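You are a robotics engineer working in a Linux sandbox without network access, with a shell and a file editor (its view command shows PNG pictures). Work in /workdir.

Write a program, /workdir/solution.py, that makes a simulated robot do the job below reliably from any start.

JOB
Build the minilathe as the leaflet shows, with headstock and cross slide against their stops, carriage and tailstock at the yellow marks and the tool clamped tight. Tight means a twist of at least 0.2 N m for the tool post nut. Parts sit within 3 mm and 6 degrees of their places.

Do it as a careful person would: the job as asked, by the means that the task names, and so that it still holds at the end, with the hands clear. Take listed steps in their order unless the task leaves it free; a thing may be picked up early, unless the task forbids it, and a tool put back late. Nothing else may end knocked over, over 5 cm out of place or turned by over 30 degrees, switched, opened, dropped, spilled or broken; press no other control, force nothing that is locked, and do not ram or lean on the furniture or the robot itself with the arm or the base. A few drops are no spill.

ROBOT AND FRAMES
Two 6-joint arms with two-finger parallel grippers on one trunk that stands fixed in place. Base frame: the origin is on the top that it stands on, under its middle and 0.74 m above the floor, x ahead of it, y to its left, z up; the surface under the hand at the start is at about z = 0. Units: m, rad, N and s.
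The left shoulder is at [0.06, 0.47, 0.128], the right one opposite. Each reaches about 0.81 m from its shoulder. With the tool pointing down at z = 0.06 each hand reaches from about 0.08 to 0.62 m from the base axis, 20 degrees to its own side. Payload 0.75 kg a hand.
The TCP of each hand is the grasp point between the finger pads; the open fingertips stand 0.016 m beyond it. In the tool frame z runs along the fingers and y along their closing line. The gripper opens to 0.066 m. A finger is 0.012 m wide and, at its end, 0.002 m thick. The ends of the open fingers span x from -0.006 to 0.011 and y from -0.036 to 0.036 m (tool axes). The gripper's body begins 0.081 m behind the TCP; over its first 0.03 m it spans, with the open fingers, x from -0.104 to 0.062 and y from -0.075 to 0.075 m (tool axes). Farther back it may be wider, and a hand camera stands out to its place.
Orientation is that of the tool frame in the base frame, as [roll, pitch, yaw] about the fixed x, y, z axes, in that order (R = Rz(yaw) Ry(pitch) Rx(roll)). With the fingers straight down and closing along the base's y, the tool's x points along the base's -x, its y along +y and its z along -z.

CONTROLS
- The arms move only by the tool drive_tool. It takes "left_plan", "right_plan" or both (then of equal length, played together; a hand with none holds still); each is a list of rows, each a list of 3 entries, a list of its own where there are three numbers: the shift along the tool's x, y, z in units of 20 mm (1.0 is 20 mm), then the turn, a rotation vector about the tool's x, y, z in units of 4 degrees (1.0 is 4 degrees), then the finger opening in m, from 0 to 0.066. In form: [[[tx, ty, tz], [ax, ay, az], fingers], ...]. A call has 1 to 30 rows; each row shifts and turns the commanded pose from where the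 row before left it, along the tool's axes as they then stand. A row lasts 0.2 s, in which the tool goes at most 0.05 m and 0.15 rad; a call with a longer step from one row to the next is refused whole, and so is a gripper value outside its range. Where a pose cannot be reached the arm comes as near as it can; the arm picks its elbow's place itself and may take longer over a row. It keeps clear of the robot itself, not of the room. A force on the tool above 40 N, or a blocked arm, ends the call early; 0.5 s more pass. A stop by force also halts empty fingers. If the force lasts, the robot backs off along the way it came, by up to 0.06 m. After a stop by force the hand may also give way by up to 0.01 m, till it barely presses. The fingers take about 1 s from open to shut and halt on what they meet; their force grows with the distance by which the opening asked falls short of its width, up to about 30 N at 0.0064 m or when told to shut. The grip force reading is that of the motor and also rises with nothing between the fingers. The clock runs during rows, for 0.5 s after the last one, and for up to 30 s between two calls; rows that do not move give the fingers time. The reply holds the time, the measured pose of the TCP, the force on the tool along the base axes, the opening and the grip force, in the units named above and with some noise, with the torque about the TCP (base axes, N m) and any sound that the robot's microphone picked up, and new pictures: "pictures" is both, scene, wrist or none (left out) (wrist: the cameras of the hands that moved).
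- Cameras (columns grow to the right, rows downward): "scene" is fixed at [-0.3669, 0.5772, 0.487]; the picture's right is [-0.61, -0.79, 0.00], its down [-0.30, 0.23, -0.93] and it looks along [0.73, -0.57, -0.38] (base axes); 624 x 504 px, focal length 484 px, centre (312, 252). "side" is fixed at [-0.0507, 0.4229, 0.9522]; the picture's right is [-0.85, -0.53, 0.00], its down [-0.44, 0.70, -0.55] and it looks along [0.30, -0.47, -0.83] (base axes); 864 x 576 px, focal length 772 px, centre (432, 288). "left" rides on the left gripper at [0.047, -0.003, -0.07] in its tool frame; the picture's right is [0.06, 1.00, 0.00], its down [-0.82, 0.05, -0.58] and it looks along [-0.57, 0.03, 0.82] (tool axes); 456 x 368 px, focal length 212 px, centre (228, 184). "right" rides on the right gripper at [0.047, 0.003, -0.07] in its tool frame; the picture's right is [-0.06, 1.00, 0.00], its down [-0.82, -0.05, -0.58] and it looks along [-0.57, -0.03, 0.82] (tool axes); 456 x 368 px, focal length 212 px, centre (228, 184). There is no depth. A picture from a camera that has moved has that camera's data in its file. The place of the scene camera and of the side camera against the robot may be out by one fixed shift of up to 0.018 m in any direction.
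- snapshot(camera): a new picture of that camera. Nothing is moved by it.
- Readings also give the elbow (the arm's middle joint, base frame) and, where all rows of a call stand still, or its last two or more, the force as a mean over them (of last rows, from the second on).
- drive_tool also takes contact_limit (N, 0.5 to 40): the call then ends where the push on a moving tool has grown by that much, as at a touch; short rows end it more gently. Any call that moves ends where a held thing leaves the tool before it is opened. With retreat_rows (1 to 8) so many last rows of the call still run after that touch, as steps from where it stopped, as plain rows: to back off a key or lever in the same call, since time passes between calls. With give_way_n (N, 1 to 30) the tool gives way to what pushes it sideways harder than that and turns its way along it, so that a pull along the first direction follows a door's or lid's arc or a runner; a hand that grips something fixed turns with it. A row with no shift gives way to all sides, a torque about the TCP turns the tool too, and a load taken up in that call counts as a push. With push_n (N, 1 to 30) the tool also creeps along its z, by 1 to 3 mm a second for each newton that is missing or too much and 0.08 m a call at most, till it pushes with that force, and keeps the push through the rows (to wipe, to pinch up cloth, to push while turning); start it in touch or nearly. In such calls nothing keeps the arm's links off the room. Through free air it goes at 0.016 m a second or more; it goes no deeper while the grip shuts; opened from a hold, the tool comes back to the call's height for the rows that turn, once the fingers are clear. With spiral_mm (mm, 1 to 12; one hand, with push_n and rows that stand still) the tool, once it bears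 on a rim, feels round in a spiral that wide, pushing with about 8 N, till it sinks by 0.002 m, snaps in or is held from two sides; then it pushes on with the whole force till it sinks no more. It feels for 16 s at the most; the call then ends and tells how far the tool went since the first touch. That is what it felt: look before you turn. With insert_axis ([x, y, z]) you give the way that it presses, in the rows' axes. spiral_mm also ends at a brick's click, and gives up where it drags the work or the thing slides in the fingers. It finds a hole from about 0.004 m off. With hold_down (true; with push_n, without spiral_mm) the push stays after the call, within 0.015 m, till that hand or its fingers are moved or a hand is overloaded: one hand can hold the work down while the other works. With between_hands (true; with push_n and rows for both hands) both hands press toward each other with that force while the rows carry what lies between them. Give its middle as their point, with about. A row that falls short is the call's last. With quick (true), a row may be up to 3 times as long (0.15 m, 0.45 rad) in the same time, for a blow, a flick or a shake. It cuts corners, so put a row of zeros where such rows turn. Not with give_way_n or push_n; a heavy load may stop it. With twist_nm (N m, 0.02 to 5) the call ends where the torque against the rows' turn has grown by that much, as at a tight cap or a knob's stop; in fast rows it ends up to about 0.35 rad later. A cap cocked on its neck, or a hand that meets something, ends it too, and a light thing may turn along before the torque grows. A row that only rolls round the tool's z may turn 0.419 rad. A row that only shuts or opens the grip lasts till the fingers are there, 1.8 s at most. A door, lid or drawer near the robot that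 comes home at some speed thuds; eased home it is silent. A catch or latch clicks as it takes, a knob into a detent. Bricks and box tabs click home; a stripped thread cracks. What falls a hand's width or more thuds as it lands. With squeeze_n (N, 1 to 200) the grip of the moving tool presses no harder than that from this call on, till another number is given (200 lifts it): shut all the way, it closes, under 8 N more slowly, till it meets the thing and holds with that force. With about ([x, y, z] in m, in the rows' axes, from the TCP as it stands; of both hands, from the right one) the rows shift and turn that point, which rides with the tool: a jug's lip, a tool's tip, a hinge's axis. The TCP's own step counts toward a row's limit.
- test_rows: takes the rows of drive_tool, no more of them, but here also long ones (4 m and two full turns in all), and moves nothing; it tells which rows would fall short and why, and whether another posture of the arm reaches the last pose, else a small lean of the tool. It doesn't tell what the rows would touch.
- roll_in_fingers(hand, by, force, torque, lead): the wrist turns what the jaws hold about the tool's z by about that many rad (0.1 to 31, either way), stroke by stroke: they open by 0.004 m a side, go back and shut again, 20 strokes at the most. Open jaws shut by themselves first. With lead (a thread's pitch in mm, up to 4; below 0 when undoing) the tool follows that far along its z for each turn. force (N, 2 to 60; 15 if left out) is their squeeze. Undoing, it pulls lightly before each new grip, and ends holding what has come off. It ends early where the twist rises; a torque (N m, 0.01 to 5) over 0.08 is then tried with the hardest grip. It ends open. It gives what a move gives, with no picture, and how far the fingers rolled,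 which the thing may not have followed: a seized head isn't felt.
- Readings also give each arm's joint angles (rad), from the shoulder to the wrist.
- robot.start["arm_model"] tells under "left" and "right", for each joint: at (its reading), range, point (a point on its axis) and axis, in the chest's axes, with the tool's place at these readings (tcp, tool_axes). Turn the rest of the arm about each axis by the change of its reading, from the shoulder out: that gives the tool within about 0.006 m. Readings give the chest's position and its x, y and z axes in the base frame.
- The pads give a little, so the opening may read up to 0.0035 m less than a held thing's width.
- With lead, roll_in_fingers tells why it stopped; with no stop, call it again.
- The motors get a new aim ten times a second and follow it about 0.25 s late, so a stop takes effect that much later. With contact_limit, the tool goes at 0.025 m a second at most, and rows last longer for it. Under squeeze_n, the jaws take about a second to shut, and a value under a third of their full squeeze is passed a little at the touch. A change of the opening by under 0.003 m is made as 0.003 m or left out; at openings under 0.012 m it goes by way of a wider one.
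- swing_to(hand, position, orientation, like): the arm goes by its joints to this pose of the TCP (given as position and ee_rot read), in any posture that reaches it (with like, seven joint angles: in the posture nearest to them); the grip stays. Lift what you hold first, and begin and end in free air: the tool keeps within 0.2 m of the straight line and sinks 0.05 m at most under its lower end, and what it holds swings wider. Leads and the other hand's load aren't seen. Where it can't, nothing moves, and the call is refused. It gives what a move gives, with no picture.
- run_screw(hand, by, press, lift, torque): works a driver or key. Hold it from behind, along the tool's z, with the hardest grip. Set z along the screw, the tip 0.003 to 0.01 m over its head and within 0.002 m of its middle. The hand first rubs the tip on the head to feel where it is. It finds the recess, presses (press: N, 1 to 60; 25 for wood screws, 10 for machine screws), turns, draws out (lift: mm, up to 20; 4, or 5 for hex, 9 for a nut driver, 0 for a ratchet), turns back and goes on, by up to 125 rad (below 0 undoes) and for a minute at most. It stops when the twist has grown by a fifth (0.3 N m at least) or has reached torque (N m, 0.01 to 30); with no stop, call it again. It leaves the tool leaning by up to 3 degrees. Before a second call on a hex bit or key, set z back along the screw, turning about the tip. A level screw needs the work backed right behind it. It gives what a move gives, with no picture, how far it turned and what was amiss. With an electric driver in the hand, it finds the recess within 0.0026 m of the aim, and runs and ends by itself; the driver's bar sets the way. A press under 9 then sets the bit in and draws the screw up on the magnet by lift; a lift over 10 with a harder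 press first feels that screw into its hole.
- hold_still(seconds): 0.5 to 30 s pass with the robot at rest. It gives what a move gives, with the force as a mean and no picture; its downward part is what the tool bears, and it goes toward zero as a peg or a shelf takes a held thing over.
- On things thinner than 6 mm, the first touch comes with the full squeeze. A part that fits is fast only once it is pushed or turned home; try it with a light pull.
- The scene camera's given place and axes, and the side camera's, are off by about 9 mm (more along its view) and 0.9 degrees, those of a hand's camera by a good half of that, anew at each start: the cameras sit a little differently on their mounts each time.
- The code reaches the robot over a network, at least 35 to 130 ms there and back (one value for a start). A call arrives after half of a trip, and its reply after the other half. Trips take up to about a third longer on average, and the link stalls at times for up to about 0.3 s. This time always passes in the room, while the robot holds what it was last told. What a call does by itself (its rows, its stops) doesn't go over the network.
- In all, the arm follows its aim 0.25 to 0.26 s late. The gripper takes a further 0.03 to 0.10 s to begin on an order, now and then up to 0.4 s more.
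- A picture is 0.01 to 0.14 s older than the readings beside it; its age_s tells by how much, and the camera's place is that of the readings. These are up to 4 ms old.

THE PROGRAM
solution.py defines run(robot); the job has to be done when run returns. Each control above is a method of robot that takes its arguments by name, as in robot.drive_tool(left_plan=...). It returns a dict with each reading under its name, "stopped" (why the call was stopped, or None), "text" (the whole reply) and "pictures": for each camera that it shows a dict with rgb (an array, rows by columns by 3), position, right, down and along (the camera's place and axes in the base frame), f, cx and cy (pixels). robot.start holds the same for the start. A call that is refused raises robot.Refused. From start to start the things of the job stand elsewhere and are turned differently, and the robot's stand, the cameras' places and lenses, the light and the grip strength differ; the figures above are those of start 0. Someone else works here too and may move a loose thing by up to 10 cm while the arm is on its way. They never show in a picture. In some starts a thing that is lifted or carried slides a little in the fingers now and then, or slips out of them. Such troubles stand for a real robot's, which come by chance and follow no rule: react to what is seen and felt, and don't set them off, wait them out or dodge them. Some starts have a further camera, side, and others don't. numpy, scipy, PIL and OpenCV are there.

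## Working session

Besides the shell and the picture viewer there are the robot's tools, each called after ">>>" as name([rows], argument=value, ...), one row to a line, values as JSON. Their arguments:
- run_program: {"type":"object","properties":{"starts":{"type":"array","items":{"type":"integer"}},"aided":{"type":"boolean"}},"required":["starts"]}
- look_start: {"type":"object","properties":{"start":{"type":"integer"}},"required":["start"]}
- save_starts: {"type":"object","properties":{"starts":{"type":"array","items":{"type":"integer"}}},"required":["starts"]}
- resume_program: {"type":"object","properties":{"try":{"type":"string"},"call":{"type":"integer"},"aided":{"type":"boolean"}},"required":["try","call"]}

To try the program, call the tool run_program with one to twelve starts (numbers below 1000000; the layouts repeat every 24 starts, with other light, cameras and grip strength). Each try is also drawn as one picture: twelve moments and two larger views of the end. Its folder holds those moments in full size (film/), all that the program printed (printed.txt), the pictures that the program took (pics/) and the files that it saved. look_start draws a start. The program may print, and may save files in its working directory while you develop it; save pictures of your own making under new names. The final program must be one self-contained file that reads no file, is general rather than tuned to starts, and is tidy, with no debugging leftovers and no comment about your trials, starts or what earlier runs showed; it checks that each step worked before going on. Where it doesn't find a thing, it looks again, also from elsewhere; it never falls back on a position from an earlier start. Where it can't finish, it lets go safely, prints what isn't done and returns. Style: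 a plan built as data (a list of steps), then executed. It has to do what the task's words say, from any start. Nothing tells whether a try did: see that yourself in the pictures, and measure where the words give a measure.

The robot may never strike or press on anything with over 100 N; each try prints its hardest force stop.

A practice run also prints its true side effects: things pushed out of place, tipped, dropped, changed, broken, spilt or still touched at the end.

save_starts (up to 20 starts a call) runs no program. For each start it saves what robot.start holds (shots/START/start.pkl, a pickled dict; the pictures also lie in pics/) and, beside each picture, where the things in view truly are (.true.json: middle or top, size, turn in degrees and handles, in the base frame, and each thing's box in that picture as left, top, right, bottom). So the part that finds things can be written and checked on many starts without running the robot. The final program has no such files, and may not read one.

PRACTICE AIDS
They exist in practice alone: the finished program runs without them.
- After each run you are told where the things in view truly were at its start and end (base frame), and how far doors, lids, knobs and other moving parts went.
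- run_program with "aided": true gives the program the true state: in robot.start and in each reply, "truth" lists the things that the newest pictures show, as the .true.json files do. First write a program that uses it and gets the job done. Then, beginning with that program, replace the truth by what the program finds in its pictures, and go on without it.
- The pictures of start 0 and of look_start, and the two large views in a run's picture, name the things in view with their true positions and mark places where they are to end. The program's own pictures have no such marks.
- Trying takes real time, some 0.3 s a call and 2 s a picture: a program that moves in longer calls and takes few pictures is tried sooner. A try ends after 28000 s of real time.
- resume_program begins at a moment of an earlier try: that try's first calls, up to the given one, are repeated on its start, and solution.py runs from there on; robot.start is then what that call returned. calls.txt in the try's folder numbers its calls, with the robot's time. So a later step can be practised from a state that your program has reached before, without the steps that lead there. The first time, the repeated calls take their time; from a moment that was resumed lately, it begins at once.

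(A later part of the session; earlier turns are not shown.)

```bash
cd /workdir && cat src/g_world.py src/c_vis.py; cat devrun.py sm.py
```

```text
from src.f_find import *  # dev


# ---------------------------------------------------------------- what is where

LEAST_SUPPORT = 0.3


def play(spread, frame=np.eye(4)):
    """The play of a thing that may move by a spread along the axes of a frame, which is given in its own."""
    R = frame[:3, :3]
    return np.block([[R, np.tensordot(frame[:3, 3], CROSS, 1) @ R], [0 * R, R]]) * spread


def play_in_hand(grip):
    """The play of a part that the tool holds at a pose in the part's frame."""
    return play(six((1.0, 0.3, 1.0), (1, 2.5, 1)), grip)


FIXED, LEVEL, LYING = play(six(0, 0)), play(six((2, 2, 0), (0, 0, 1))), play(six(1.5, 3))


class World:
    """The known things and the arms' errors, all kept up to date from pictures by one Kalman filter."""

    def __init__(self, arms, covariance):
        size = len(CALIBRATION_SPREAD)
        self.slots = {arm: slice(n * size, (n + 1) * size) for n, arm in enumerate(arms)}
        self.postures = {arm: arm.q + np.pi for arm in arms}
        self.covariance, self.things = covariance, []

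    def put(self, thing, T, play, carrier=None):
        """Starts afresh on a thing, at a pose that is known to within its play."""
        if thing not in self.slots:
            self.slots[thing] = slice(len(self.covariance), len(self.covariance) + 6)
            self.covariance = np.pad(self.covariance, (0, 6))
        if thing not in self.things:
            self.things.append(thing)
        self.covariance[self.slots[thing]] = self.covariance[:, self.slots[thing]] = 0
        thing.carrier, thing.local, thing.play, thing.missed = carrier, inv(carrier.T) @ T if carrier else T, play, 0
        self.loosen(thing, 1)

    def loosen(self, thing, share):
        """Allows for a thing's having moved by a share of its play."""
        self.covariance[self.slots[thing], self.slots[thing]] += share ** 2 * thing.play @ thing.play.T

    def follow(self, picture, thing, reach=1):
        """Looks within a thing's play for a pose that a picture bears out clearly better. Returns whether there is one."""
        start = best = thing.local
        others = [t for t in self.things if t is not thing and picture.may_show(t)]
        slack = reach * thing.play * (norm(thing.play.T) > 1 if len(thing.chain) > 1 else 1)

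        def worth(widths, share):
            return sum(e.length * (e.support() - 0.62) for e in fit(thing, [picture], others, widths, share * slack))

        least = max(worth([1], 0), 0) + 7
        for size in np.linspace(0, 4, 12 * reach):
            thing.local = stepped(start, slack @ RANDOM.normal(size=6) * size)
            gain = worth((6, 3, 1.5, 0.8), 3 / np.sqrt(reach))
            if gain > least and np.abs(np.linalg.pinv(slack) @ gap(np.eye(4), inv(start) @ thing.local)).max() < 8:
                best, least = thing.local, gain
        thing.local = best
        if best is not start:
            self.put(thing, thing.T, thing.play, thing.carrier)
        return best is not start

    def change_posture(self, arm, q):
        """The part of an arm's errors that goes with its posture fades as it moves."""
        kept = np.exp(-0.02 - norm(q - self.postures[arm]) / (40 * DEG))
        slot = slice(self.slots[arm].stop - 6, self.slots[arm].stop)
        self.postures[arm], arm.calibration = q, np.r_[arm.calibration[:-6], kept * arm.calibration[-6:]]
        self.covariance[slot] *= kept
        self.covariance[:, slot] *= kept
        self.covariance[slot, slot] += (1 - kept ** 2) * np.diag(POSTURE_SPREAD ** 2)

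    def jacobian(self, picture, thing, points, slopes):
        """How offsets across a thing's edges change with the filter's state."""
        J = np.zeros((len(points), len(self.covariance)))
        for link in thing.chain:
            J[:, self.slots[link]] = gradients(link.T, points, slopes)
        if thing.chain[-1].carrier is not picture.arm:
            J[:, self.slots[picture.arm]] = -gradients(picture.T, points, slopes) @ picture.sway
        return J

    def see(self, picture, things):
        """Corrects the state by some things' edges in a picture. Returns the support and the length of each one's edges."""
        arm = picture.arm
        self.change_posture(arm, picture.q)
        scene = [t for t in self.things if picture.may_show(t)]
        things = [t for t in things if t in scene]
        before, calibration = {t: t.local for t in self.things}, arm.calibration

        def move(step):
            arm.calibration = calibration + step[self.slots[arm]]
            picture.T = arm.camera(picture.q)
            for thing, local in before.items():
                thing.local = stepped(local, step[self.slots[thing]])

        def doubt(edges):
            points, _, slopes = edges.now()
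            J = self.jacobian(picture, edges.thing, points, slopes)
            return np.clip(np.sqrt((J @ self.covariance * J).sum(1).mean()), 1.3, 6)

        def settle(found, widths, step):
            for share in (0, 0, 0.3, 0.6, 1, 1):
                H, b = 0 * self.covariance, 0 * step
                for edges, width in zip(found, widths):
                    points, slopes, away, weights = edges.equations(width ** (1 - share) * 0.7 ** share)
                    J = self.jacobian(picture, edges.thing, points, slopes)
                    H, b = H + J.T * weights @ J, b + J.T @ (weights * away)
                covariance = np.linalg.solve(np.eye(len(H)) + self.covariance @ H, self.covariance)
                step = covariance @ (b + H @ step)
                move(step)
            return step, covariance

        zero, support = np.zeros(len(self.covariance)), {}
        move(zero)
        first = [e for e in (Edges(picture, t, scene, 14) for t in things) if e.length > 8]
        while True:
            step, covariance = settle(first, [doubt(e) for e in first], zero)
            found = [Edges(picture, e.thing, scene, 4) if np.abs(e.now()[1]).max() > 2.5 else e for e in first]
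            if found != first:
                step, covariance = settle([e for e in found if len(e)], np.ones(len(found)), step)
            support.update((e.thing, (e.support(), e.length)) for e in found)
            if all(support[e.thing][0] > LEAST_SUPPORT for e in first):
                self.covariance = (covariance + covariance.T) / 2
                return support
            first = [e for e in first if support[e.thing][0] > LEAST_SUPPORT]
            move(zero)
from src.a_geo import *  # dev


# ---------------------------------------------------------------- fitting shapes to pictures

class Picture:
    """A camera picture with the best estimate T of the camera's pose."""

    def __init__(self, data):
        self.rgb = np.ascontiguousarray(data["rgb"], np.uint8)
        self.f, self.centre = data["f"], np.array([data["cx"], data["cy"]]) - 0.5
        axes = np.linalg.svd(np.c_[data["right"], data["down"], data["along"]])
        self.T = pose(np.array(data["position"]) * 1000, axes[0] @ axes[2])
        self.usable = np.zeros(self.rgb.shape[:2], np.uint8)
        self.usable[3:-3, 3:-3] = 1

    def project(self, points):
        """Pixels and depths of points."""
        local = (points - self.T[:3, 3]) @ self.T[:3, :3]
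        return local[..., :2] / np.maximum(local[..., 2:], 1) * self.f + self.centre, local[..., 2]

    def rays(self, pixels):
        flat = (pixels - self.centre) / self.f
        return unit(flat @ self.T[:3, :2].T + self.T[:3, 2])

    def shows(self, pixels):
        height, width = self.usable.shape
        column, row = np.clip(np.rint(pixels), 0, (width - 1, height - 1)).astype(int).T
        return self.usable[row, column].T > 0

    def may_show(self, thing):
        x, y, depth = (thing.middle - self.T[:3, 3]) @ self.T[:3, :3]
        half = self.centre / self.f
        return bool(np.all(np.abs([x, y]) - half * depth < thing.shape.radius * np.hypot(1, half)))


LOST = np.inf


@dataclass(eq=False)
class Thing:
    """A shape with its pose in the frame of whatever carries it.

    Its play holds the steps by which it may easily move. Missed counts the edge marks that pictures have lately failed
    to show; it's LOST while the pose is no more than a guess. The failed tries are poses of the tool that held it.
    """
    name: str
    shape: Shape
    local: np.ndarray
    carrier: "Thing" = None
    play: np.ndarray = None
    missed: float = 0
    failed_tries: tuple = ()

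    @property
    def T(self):
        return self.carrier.T @ self.local if self.carrier else self.local

    @property
    def middle(self):
        return apply(self.T, self.shape.centre)

    @property
    def chain(self):
        """The thing, the thing that carries it, and so on."""
        return [self] + (self.carrier.chain if isinstance(self.carrier, Thing) else [])


def clearance(things, points, table=True):
    """How far points are from the nearest of the things, or the table; negative inside."""
    least = points[:, 2] if table else np.full(len(points), np.inf)
    for thing in things:
        least = np.minimum(least, thing.shape.distance(apply(inv(thing.T), points)))
    return least


def cast(things, eye, rays):
    """Range, normal and material of what unit rays meet first: one of the things, or the table."""
    down = rays[:, 2] < -0.05
    reach = np.where(down, -eye[2] / np.minimum(rays[:, 2], -0.05), 1e4)
    normal, material = np.tile(Z, (len(rays), 1)), np.where(down, MATERIAL["table"], MATERIAL["unknown"])
    for thing in things:
        T = thing.T
        R, to_centre = T[:3, :3], apply(T, thing.shape.centre) - eye
        near = np.flatnonzero(to_centre @ to_centre - (rays @ to_centre) ** 2 < thing.shape.radius ** 2)
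        if near.size:
            r, n, m = thing.shape.cast((eye - T[:3, 3]) @ R, rays[near] @ R)
            hit = r < reach[near]
            reach[near[hit]], normal[near[hit]], material[near[hit]] = r[hit], n[hit] @ R.T, m[hit]
    return reach, normal, material


def colour_steps():
    """For each pair of materials, the direction in which the colour changes; zero where it may go either way."""
    colours = np.array([colour for colour, *_ in MATERIALS.values()], np.float32)
    step = colours[None] - colours[:, None]
    sure = norm(step) > 60
    for a, b in product(("metal", "unknown"), MATERIALS):
        if a == "unknown" or b not in ("black", "hole", "finger", "red", "blue"):
            sure[MATERIAL[a], MATERIAL[b]] = sure[MATERIAL[b], MATERIAL[a]] = False
    return unit(step) * sure[..., None]


COLOUR_STEPS = colour_steps()
MODEL_ERROR = 0.2


class Edges:
    """The edges that a thing should show in a picture, and how edge-like the picture is across each of them."""

    STEP = 0.5

    def __init__(self, picture, thing, scene, search, spacing=3.0):
        self.picture, self.thing = picture, thing
        shape, eye = thing.shape, picture.T[:3, 3]
        facing = (shape.normals @ apply(inv(thing.T), eye) > shape.offsets)[shape.sides]
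        index = np.flatnonzero(np.where(shape.outline_only, facing[:, 0] ^ facing[:, 1], facing.any(1)))
        points = apply(thing.T, shape.marks[index])
        pixels, depth = picture.project(points)
        along = picture.project(points + shape.pieces[index] @ thing.T[:3, :3].T)[0] - pixels
        length = norm(along) * ((depth > 20) & picture.shows(pixels))
        spaced = np.diff(np.floor(np.cumsum(length) / spacing), prepend=0) > 0
        index, points, pixels, along = index[spaced], points[spaced], pixels[spaced], unit(along[spaced])
        across = along[:, ::-1] * (-1, 1)

        rays = picture.rays(np.concatenate([pixels, pixels - 0.7 * across, pixels + 0.7 * across]))
        reach, normal, material = (np.stack(np.split(a, 3)) for a in cast(scene, eye, rays))
        hits = np.stack(np.split(rays, 3)) * reach[..., None]
        flush = ((normal[1] * normal[2]).sum(1) > 0.85) & (np.abs(((hits[1] - hits[2]) * normal[1]).sum(1)) < 0.6)
        keep = (reach[0] > norm(points - eye) - 0.7) & ~(flush & (material[1] == material[2]))
        keep &= picture.shows(pixels + 2 * across) & picture.shows(pixels - 2 * across)
        self.index, self.pixels, self.across = index[keep], pixels[keep], across[keep]
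        self.step = COLOUR_STEPS[material[1], material[2]][keep]
        self.trust = np.where(self.step.any(1), 1.0, np.where((material[1] == material[2])[keep], 0.4, 0.7))
        self.length, self.roughness = self.trust.sum(), MODEL_ERROR * picture.f / depth[spaced][keep]
        self.offsets = np.arange(-search, search + 0.1, self.STEP)
        self.strength = self.scan(along[keep]) if keep.any() else np.zeros((0, len(self.offsets)))

    def __len__(self):
        return len(self.index)

    def scan(self, along):
        """Between 0 and 1 at each offset across each edge: how much it looks like the expected edge."""
        offsets = np.arange(-3, len(self.offsets) + 3) * self.STEP + self.offsets[0]
        grid = self.pixels[:, None] + offsets[:, None] * self.across[:, None]
        colour = sum(cv2.remap(self.picture.rgb, (grid + side * along[:, None]).astype(np.float32), None,
                               cv2.INTER_LINEAR, borderMode=cv2.BORDER_REPLICATE) / np.float32(3) for side in (-1.3, 0, 1.3))
        change = (colour[:, 4:] + colour[:, 3:-1] - colour[:, 1:-3] - colour[:, :-4]) / 2
        size = np.where(self.step.any(1)[:, None], np.einsum("nkc,nc->nk", change, self.step), norm(change))
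        before, here, after = size[:, :-2], size[:, 1:-1], size[:, 2:]
        peak = (here > before) & (here >= after) & (here > 0) & self.picture.shows(grid[:, 3:-3])
        self.places = self.offsets + self.STEP * np.clip((after - before) / np.maximum(4 * here - 2 * before - 2 * after, 1e-6), -0.5, 0.5)
        contrast = here / (8 + 0.1 * colour[:, 3:-3].mean(2))
        return peak * contrast ** 2 / (1 + contrast ** 2)

    def now(self):
        """For the present poses: the points, their offsets across the edges, and the offsets' gradients."""
        picture = self.picture
        points = apply(self.thing.T, self.thing.shape.marks[self.index])
        pixels, depth = picture.project(points)
        slope = np.c_[self.across * picture.f, -((pixels - picture.centre) * self.across).sum(1)] / np.maximum(depth, 10)[:, None]
        return points, ((pixels - self.pixels) * self.across).sum(1), slope @ picture.T[:3, :3].T

    def match(self, offsets, width):
        """How far the likeliest edge lies from each offset, and how sure it is."""
        away = self.places - offsets[:, None]
        chance = self.strength * np.exp(-0.5 * away ** 2 / (width ** 2 + self.roughness[:, None] ** 2))
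        total = chance.sum(1)
        return (chance * away).sum(1) / (total + 1e-9), self.trust * total / (total + 0.25)

    def equations(self, width):
        """Points on the edges, the gradients of their offsets, how far these are off, and their weights."""
        points, offsets, slopes = self.now()
        away, weights = self.match(offsets, width)
        return points, slopes, away, weights / ((0.3 + width) ** 2 + self.roughness ** 2) / np.hypot(1, weights.sum() / 50)

    def support(self):
        """The share of the edges that the picture bears out at the present poses."""
        return self.match(self.now()[1], 0.7)[1].sum() / 0.8 / max(self.length, 1e-9)


def gradients(T, points, slopes):
    """How offsets with these slopes at these points change as a frame shifts and turns along its own axes."""
    return np.c_[slopes @ T[:3, :3], np.cross(points - T[:3, 3], slopes) @ T[:3, :3]]


def stepped(T, step):
    """T shifted and turned along its own axes."""
    return T @ pose(step[..., :3], rot(step[..., 3:]))


def fit(thing, pictures, others, widths, play):
    """Moves a thing, with those of the others that it carries, within a play onto their edges. Returns the edges."""
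    start, total, scene = thing.local, np.zeros(6), others + [thing]
    for width in widths:
        found = [Edges(p, t, scene, np.ceil(2.5 * width + 1)) for p in pictures for t in scene if thing in t.chain]
        found = [edges for edges in found if len(edges) > 3]
        for _ in range(2):
            H, b = np.eye(6), -total
            for edges in found:
                points, slopes, away, weights = edges.equations(width)
                J = gradients(thing.T, points, slopes) @ play
                H, b = H + J.T * weights @ J, b + J.T @ (weights * away)
            total += np.linalg.solve(H, b)
            thing.local = stepped(start, play @ total)
    return found

import glob, traceback, os
REAL_LIMIT=3900; EXPLORE_ONLY=False
_note=Rig.note
def _checkpoint(self,step):
    state={k:v for k,v in self.__dict__.items() if k not in('robot','log','parts','corrections','deadline')}
    state['parts']={PLAN.index(s):p for s,p in self.parts.items()}
    class P(pickle.Pickler):
        def persistent_id(self,o):
            if isinstance(o,Shape):
                return next((k for k,v in SHAPES.items() if v is o),None) or {id(ROOM):'ROOM',id(TRUNK):'TRUNK',id(ARM_FOOT):'ARM_FOOT'}[id(o)]
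            if isinstance(o,type) and o.__name__ in('Arm','Thing','World','HandPicture'): return 'class '+o.__name__
    with open(f'ck{self.calls}.pkl','wb') as f: P(f).dump(state)
    self.note('STEP',step.part)
    _save(self)
def _save(self):
    with open('log.pkl','ab') as f:
        for n,e in enumerate(self.log):
            if e: pickle.dump(dict(e,n=n,white={a.name:getattr(a,'white',None) for a in self.arms}),f); self.log[n]=None
Builder.checkpoint=_checkpoint
def load_checkpoint(rig,f):
    class U(pickle.Unpickler):
        def persistent_load(self,k): return SHAPES[k] if k in SHAPES else globals()[k.replace('class ','')]
    state=U(open(f,'rb')).load()
    state['parts']={PLAN[i]:p for i,p in state['parts'].items()}
    rig.__dict__.update(state)
TRUE={'bed':'lathe bed','motor':'motor unit','slide':'cross slide','post':'tool post','ring':'clamp ring','stop':'end stop','tool':'turning tool','centre':'tail centre','guard':'gear guard','gear':'spindle gear','chuck':'lathe chuck','wheel':'handwheel','nut':'tool post nut'}
def _keep(self,seen):
    for t in seen:
        same=[o for o in self.truth if o['name']==t['name']]
        if t['name']=='handwheel':
            same=[o for o in same if not any(o is n for n in seen)] if len(same)>1 else []
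        if same:
            o=min(same,key=lambda o:norm(np.subtract(o['centre'],t['centre']))); self.truth=[x for x in self.truth if x is not o]
        self.truth=self.truth+[t]
Rig.keep_truth=_keep
def verdict(self):
    bed=[t for t in self.truth if t['name']=='lathe bed']
    if not bed: return 'no truth'
    T=shift(*np.array(bed[0]['centre'][:2])*1000)@turn(Z,bed[0]['yaw']); out=[]
    for step,onto,built in rehearsal(T):
        S=onto.T@step.seat; c=apply(S,SHAPES[step.part].centre)
        t=min((t for t in self.truth if t['name']==TRUE.get(step.part,step.part)),key=lambda t:norm(np.array(t['centre'])*1000-c),default=None)
        if t is None: out.append(step.part+':?'); continue
        e=(np.array(t['centre'])*1000-c)@T[:3,:3]; yaw=(t['yaw']-bed[0]['yaw']+180)%360-180
        bad=not SHAPES[step.part].round and ((abs(yaw)>3 and not(step.part=='stop' and abs(yaw)>176)) or t['tilt']>2)
        if norm(e)>1.7 or bad: out.append(f"{step.part}:{e.round(1)}"+(f" y{yaw:.0f} t{t['tilt']}" if bad else ''))
    return ' '.join(out) or 'all within 1.7'
def run(robot):
    import sys
    out=sys.stdout; sys.stdout=sys.stderr=open('notes.txt','w',buffering=1)
    try: run_(robot)
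    finally:
        sys.stdout=out; print(open('notes.txt').read().splitlines()[-4][:100])
def run_(robot):
    rig=Builder(robot)
    import signal, resource
    def _alarm(*a): raise OutOfTime('alarm')
    try: signal.signal(signal.SIGALRM,_alarm); signal.alarm(REAL_LIMIT)
    except ValueError: print('no alarm')
    _send=Rig.send; t0=time.time()
    def send(self,*a,**k):
        if time.time()-t0>REAL_LIMIT: raise OutOfTime('real time')
        return _send(self,*a,**k)
    Rig.send=send
    pickle.dump({k:v for k,v in robot.start.items() if k!='pictures'},open('start.pkl','wb'))
    try:
        if robot.start['time']>1: load_checkpoint(rig,open('/workdir/resume.txt').read().strip())
        else: rig.explore()
        if EXPLORE_ONLY: rig.checkpoint(PLAN[0]); return rig.note('rss',resource.getrusage(0).ru_maxrss//1024,'cpu',time.process_time(),'real',time.time()-t0)
        if not rig.parts: rig.prepare()
        rig.build()
    except Exception: traceback.print_exc()
    try: rig.finish()
    except Exception: traceback.print_exc()
    rig.note('LEFT',[s.part for s in PLAN if not rig.is_done(s)])
    rig.note(rig.report(PLAN))
    rig.note('TRUTH',verdict(rig))
    _save(rig)
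    rig.note('cpu',round(time.process_time()),'rss',resource.getrusage(0).ru_maxrss//1024,'real',round(time.time()-t0))
import sys,glob,re
for d in sorted(glob.glob(f'runs/{sys.argv[1]}_*'),key=lambda s:int(s.split('start')[1])):
    if len(sys.argv)>2 and d.split('start')[1] not in sys.argv[2:]: continue
    L=open(d+'/notes.txt').read().splitlines()
    print('==',d)
    seq=[];out=[]
    for i,l in enumerate(L):
        m=re.match(r'\s*(\d+) c(\d+) p(\d+) (.*)',l)
        if m:
            last=m
            t=m[4].strip()
            if t.startswith('STEP'):
                if not seq or seq[-1][0]!=t[5:]: seq.append([t[5:],m[1],1])
                else: seq[-1][2]+=1
            elif re.match('STOP|SOUND|DROPPED|MISSED|LEFT|cpu|anchor|TRUTH|DRAG|ASIDE|measured',t): out.append(f'  L{i+1} c{m[2]} p{m[3]} {t[:130]}')
        elif re.match(r'[\w ]+: ',l) or 'Error' in l or l.startswith('  File'): out.append(f'  L{i+1} c{last[2]} p{last[3]} {l[:150]}')
    print('  '+' '.join(f'{a[:5]}'+(f'x{n}' if n>1 else '') for a,t,n in seq),'| t',last[1])
    prev=None
    for o in out:
        k=re.sub(r'^  L\d+ c\d+ p\d+ ','',o)
        if k==prev: continue
        prev=k; print(o)
```

```bash
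cd /workdir
cp -r src old/src10 && python3 sm.py 030 | grep -v '  File' | cut -c1-170
```

```text
== runs/030_start26
  headsx2 gear heads chuck gear motor gear guard carrix2 gear slide post heads | t 951
  L185 c278 p228 carriage: the carriage doesn't go in
  L206 c301 p247 gear: the gear can't be reached
  L274 c353 p288 AttributeError: 'Edges' object has no attribute 'places'
  L275 c354 p288 LEFT ['headstock', 'tool', 'ring', 'nut', 'tailstock', 'centre', 'stop', 'wheel', 'wheel']
  L277 c354 p288 TRUTH chuck:[ 1.8 -1.   0.3] tool:[ 76.9 158.8 -54.6] ring:[ 29.  -63.2 -81.6] nut:? tailstock:[391.7  -0.  -32.2] y-129 t0 centre
  L278 c354 p288 cpu 321 rss 272 real 2253
== runs/030_start28
  headsx11 gearx2 heads gear heads chuckx4 motor guardx2 carrix9 | t 1492
  L25 c104 p86 DRAG right 16 [[  -0.31   -0.95    0.    274.48]
  L27 c104 p86 ASIDE post
  L38 c124 p101 DRAG right 16 [[  -0.31   -0.95    0.    274.47]
  L40 c124 p101 ASIDE nut
  L51 c143 p116 DRAG right 16 [[  -0.31   -0.95    0.    274.42]
  L55 c153 p122 STOP stopped in row 3 (right hand): the force on the tool passed its limit at 40 N (the readings are from after the stop); the com
  L56 c153 p122 making room: the right arm stopped short
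  L58 c157 p124 DRAG right 16 [[  -0.29   -0.96    0.    276.37]
  L62 c168 p129 STOP stopped in row 3 (right hand): the force on the tool passed its limit at 40 N (the readings are from after the stop); the com
  L63 c168 p129 making room: the right arm stopped short
  L65 c172 p131 DRAG right 16 [[  -0.29   -0.96    0.    276.43]
  L69 c185 p138 STOP stopped in row 3 (right hand): the force on the tool passed its limit at 42 N (the readings are from after the stop); the com
  L70 c185 p138 making room: the right arm stopped short
  L72 c189 p140 DRAG right 16 [[  -0.29   -0.96    0.    276.4 ]
  L76 c202 p147 STOP stopped in row 3 (right hand): the force on the tool passed its limit at 40 N (the readings are from after the stop); the com
  L77 c202 p147 making room: the right arm stopped short
  L79 c206 p149 DRAG right 16 [[  -0.29   -0.96    0.    276.56]
  L83 c217 p154 STOP stopped in row 3 (right hand): the force on the tool passed its limit at 40 N (the readings are from after the stop); the com
  L84 c217 p154 making room: the right arm stopped short
  L86 c221 p156 DRAG right 16 [[  -0.29   -0.96    0.    276.65]
  L90 c232 p161 STOP stopped in row 3 (right hand): the force on the tool passed its limit at 42 N (the readings are from after the stop); the com
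  L91 c232 p161 making room: the right arm stopped short
  L93 c236 p163 DRAG right 16 [[  -0.29   -0.96    0.    276.81]
  L97 c248 p169 STOP stopped in row 3 (right hand): the force on the tool passed its limit at 40 N (the readings are from after the stop); the com
  L98 c248 p169 making room: the right arm stopped short
  L220 c435 p310 chuck: the left arm can't reach
  L223 c437 p310 STOP stopped in row 6 (left hand): the force on the tool passed its limit at 40 N (the readings are from after the stop); the comm
  L224 c437 p310 chuck: the left arm stopped short
  L297 c554 p401 carriage: the carriage can't be reached
  L314 c556 p401 LEFT ['carriage', 'slide', 'post', 'tool', 'ring', 'nut', 'tailstock', 'centre', 'stop', 'wheel', 'wheel']
  L316 c556 p401 TRUTH carriage:[-122.9  138.2  -20.2] y94 t0 slide:[  82.7 -344.4  -36. ] y-79 t14 post:[-215.9 -284.6  -69.7] y79 t0 tool:[-257.4
  L317 c556 p401 cpu 383 rss 286 real 3024
== runs/030_start30
  headsx2 gearx3 heads chuck heads motorx9 | t 965
  L130 c256 p203 STOP stopped in row 4 (right hand): the force on the tool passed its limit at 40 N (the readings are from after the stop); the com
  L131 c256 p203 motor: the right arm stopped short
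  L134 c258 p203 STOP stopped in row 4 (right hand): the force on the tool passed its limit at 40 N (the readings are from after the stop); the com
  L135 c258 p203 motor: the right arm stopped short
  L138 c260 p203 STOP stopped in row 4 (right hand): the force on the tool passed its limit at 40 N (the readings are from after the stop); the com
  L139 c260 p203 motor: the right arm stopped short
  L142 c262 p203 STOP stopped in row 4 (right hand): the force on the tool passed its limit at 40 N (the readings are from after the stop); the com
  L143 c262 p203 motor: the right arm stopped short
  L146 c264 p203 STOP stopped in row 3 (right hand): the force on the tool passed its limit at 40 N (the readings are from after the stop); the com
  L147 c264 p203 motor: the right arm stopped short
  L150 c266 p203 STOP stopped in row 4 (right hand): the force on the tool passed its limit at 40 N (the readings are from after the stop); the com
  L151 c266 p203 motor: the right arm stopped short
  L154 c268 p203 STOP stopped in row 4 (right hand): the force on the tool passed its limit at 40 N (the readings are from after the stop); the com
  L155 c268 p203 motor: the right arm stopped short
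  L158 c270 p203 STOP stopped in row 6 (right hand): the force on the tool passed its limit at 40 N (the readings are from after the stop); the com
  L159 c270 p203 motor: the right arm stopped short
  L162 c272 p203 STOP stopped in row 4 (right hand): the force on the tool passed its limit at 40 N (the readings are from after the stop); the com
  L163 c272 p203 motor: the right arm stopped short
  L167 c285 p211 LEFT ['motor', 'guard', 'carriage', 'slide', 'post', 'tool', 'ring', 'nut', 'tailstock', 'centre', 'stop', 'wheel', 'wheel']
  L169 c285 p211 TRUTH motor:[ 118.8 -106.3  -99.7] y-170 t0 guard:[559.4  20.7   2.6] y-162 t0 carriage:[-225.8  -88.1  -20.2] y-163 t0 slide:[204
  L170 c285 p211 cpu 258 rss 286 real 2078
== runs/030_start32
  headsx2 | t 422
  L62 c74 p59 KeyError: Thing(name='wheel', shape=<<run_path>.Shape object at 0x7fca80acbe50>, local=array([[ -0.01,  -0.01,  -1.  , 221.31],
  L74 c85 p67 LEFT ['headstock', 'gear', 'chuck', 'motor', 'guard', 'carriage', 'slide', 'post', 'tool', 'ring', 'nut', 'tailstock', 'centre', '
  L76 c85 p67 TRUTH headstock:[173.7 151.9 -33. ] y25 t0 gear:[-189.9 -153.7  -48.7] chuck:[-232.2  -84.7  -46.7] motor:[-246.5   91.1  -99.7] y
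  L77 c85 p67 cpu 149 rss 267 real 1049
== runs/030_start33
  headsx3 gearx2 chuck motorx2 guard carri slidex2 carri post carri tool ring nutx10 carri slide nutx4 | t 1745
  L372 c541 p427 STOP stopped in row 7 (right hand): the held thing left the tool; the commanded pose is now the measured one sition: [-0.0001, 0.0
  L373 c541 p427 nut: the right arm stopped short
  L374 c542 p427 DROPPED nut [ 297.68 -120.39   98.52]
  L375 c542 p427 MISSED [('nut', inf)]
  L379 c586 p466 nut: no nut is to be seen
  L380 c586 p466 MISSED [('nut', inf)]
  L479 c662 p523 LEFT ['post', 'ring', 'nut', 'tailstock', 'centre', 'stop', 'wheel', 'wheel']
  L481 c662 p523 TRUTH slide:[-0.  -6.7 -0. ] post:[-1.  -6.2  0.3] tool:[-1.1 -7.2  0.4] ring:[-0.  -7.2  0.4] nut:? tailstock:[388.7  93.  -43.2]
  L482 c662 p523 cpu 395 rss 275 real 3901
== runs/030_start36
  headsx4 gear heads gear heads chuck motor guard carri slidex2 postx3 tool ring | t 1067
  L22 c68 p53 ASIDE ring
  L23 c68 p53 making room: the ring can't be reached
  L25 c68 p53 ASIDE ring
  L26 c68 p53 making room: the ring can't be reached
  L288 c419 p327 TypeError: can't multiply sequence by non-int of type 'numpy.bool'
  L289 c420 p327 LEFT ['ring', 'nut', 'tailstock', 'centre', 'stop', 'wheel', 'wheel']
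  L291 c420 p327 TRUTH ring:[  19.  -154.2  -81.6] nut:? tailstock:[274.7 110.  -20.2] centre:[281.5  41.  -53.8] stop:[332.7 -76.   -9.9] y65 t0 w
  L292 c420 p327 cpu 253 rss 261 real 2388
== runs/030_start37
  headsx4 gearx9 | t 800
  L25 c101 p86 DRAG right 6 [[   1.     -0.05    0.    260.59]
  L59 c161 p123 headstock: the bed isn't where it was
  L65 c178 p136 MISSED [('bed', inf)]
  L93 c217 p171 gear: the gear can't be reached
  L110 c219 p171 LEFT ['gear', 'chuck', 'motor', 'guard', 'carriage', 'slide', 'post', 'tool', 'ring', 'nut', 'tailstock', 'centre', 'stop', 'wheel
  L112 c219 p171 TRUTH gear:[256.8 490.4 -48.7] chuck:[224.  426.6 -46.7] motor:[171.1 297.3 -99.7] y167 t0 guard:[374.5 486.5   2.6] y-93 t0 carri
  L113 c219 p171 cpu 463 rss 289 real 2021
== runs/030_start40
  headsx2 gearx4 heads gear chuck motorx2 guardx2 carri slide post | t 985
  L51 c106 p83 gear: the gear lies the other way round
  L241 c347 p273 TypeError: can't multiply sequence by non-int of type 'numpy.bool'
  L242 c348 p273 LEFT ['post', 'tool', 'ring', 'nut', 'tailstock', 'centre', 'stop', 'wheel', 'wheel']
  L244 c348 p273 TRUTH gear:[-3.8 -0.6  0.3] post:[107.3 326.1 -69.7] y127 t0 tool:[150.1 209.6 -54.6] y-56 t0 ring:[-29.8 216.7 -81.6] nut:? tails
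  L245 c348 p273 cpu 227 rss 272 real 2068
== runs/030_start42
  headsx3 gearx2 heads gear heads chuck motor guardx3 carrix2 slide post tool ring | t 2154
  L22 c64 p53 ASIDE tool
  L167 c278 p220 guard: the guard isn't where it was
  L310 c475 p380 MISSED [('headstock', np.float64(180.0))]
  L313 c508 p408 nut: no headstock is to be seen
  L314 c508 p408 MISSED [('gear', inf), ('chuck', inf), ('headstock', inf), ('motor', inf)]
  L317 c542 p436 nut: no headstock is to be seen
  L318 c542 p436 MISSED [('gear', inf), ('chuck', inf), ('headstock', inf), ('motor', inf)]
  L321 c573 p464 nut: no headstock is to be seen
  L322 c573 p464 MISSED [('gear', inf), ('chuck', inf), ('headstock', inf), ('motor', inf)]
  L325 c605 p492 nut: no headstock is to be seen
  L326 c605 p492 MISSED [('gear', inf), ('chuck', inf), ('headstock', inf), ('motor', inf)]
  L329 c636 p520 nut: no headstock is to be seen
  L330 c636 p520 MISSED [('gear', inf), ('chuck', inf), ('headstock', inf), ('motor', inf)]
  L370 c648 p529 LEFT ['nut', 'tailstock', 'centre', 'stop', 'wheel', 'wheel']
  L372 c648 p529 TRUTH nut:? tailstock:[-479.4 -168.   -32.2] y-152 t0 centre:[-476.3   13.   -53.8] stop:[-624.3   66.8   -9.9] y-74 t0 wheel:[285
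  L373 c648 p529 cpu 414 rss 275 real 3900
== runs/030_start43
  headsx2 gear chuck motorx2 guard carri slide post tool ring nutx9 | t 1325
  L95 c230 p186 motor: the fingers don't get round the motor
  L236 c429 p348 nut: there's no place for the nut
  L253 c437 p348 LEFT ['nut', 'tailstock', 'centre', 'stop', 'wheel', 'wheel']
  L255 c437 p348 TRUTH nut:? tailstock:[232.7 193.  -32.2] y148 t0 centre:[318.5 -26.  -53.8] stop:[214.7 -67.    2.1] y-104 t0 wheel:[-286.    21.
  L256 c437 p348 cpu 297 rss 287 real 2624
== runs/030_start44
  headsx8 gearx2 heads chuckx8 | t 1464
  L34 c102 p84 DRAG right 7 [[  -0.82    0.58    0.    262.51]
  L36 c102 p84 ASIDE post
  L47 c123 p100 DRAG right 7 [[  -0.82    0.58    0.    262.54]
  L64 c161 p121 DRAG right 2 [[  -0.82    0.58    0.    266.68]
  L71 c178 p131 ASIDE tool
  L178 c343 p253 chuck: the chuck lies the other way round
  L213 c378 p286 chuck: the chuck doesn't go in
  L218 c393 p297 chuck: the chuck can't be reached
  L251 c428 p329 chuck: the chuck doesn't go in
  L260 c435 p335 chuck: the left arm can't reach
  L278 c461 p355 chuck: the chuck isn't where it was
  L286 c476 p367 MISSED [('chuck', inf)]
  L310 c519 p401 LEFT ['motor', 'guard', 'carriage', 'slide', 'post', 'tool', 'ring', 'nut', 'tailstock', 'centre', 'stop', 'wheel', 'wheel']
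  L312 c519 p401 TRUTH chuck:[ 1.  -1.3  0.3] motor:[-196.  -167.   -96.7] y104 t6 guard:[-122.7 -351.4    2.6] y81 t0 carriage:[102.4 146.4 -20.2]
  L313 c519 p401 cpu 317 rss 286 real 2929
== runs/030_start45
  headsx2 gear heads chuck motor guard carrix2 slide heads motor post tool ring nutx10 heads guard tailsx4 centr | t 1575
  L412 c581 p457 STOP stopped in row 4 (right hand): the force on the tool passed its limit at 65 N (the readings are from after the stop); the com
  L413 c581 p457 tailstock: the right arm stopped short
  L498 c655 p511 LEFT ['centre', 'stop', 'wheel', 'wheel']
  L500 c655 p511 TRUTH nut:? centre:[310.5  19.  -53.8] stop:[ 337.7 -103.    -9.9] y43 t0 wheel:[-286.    45.3  -35.7] wheel:[228.3 -71.  -52.8]
  L501 c655 p511 cpu 388 rss 262 real 3900
```

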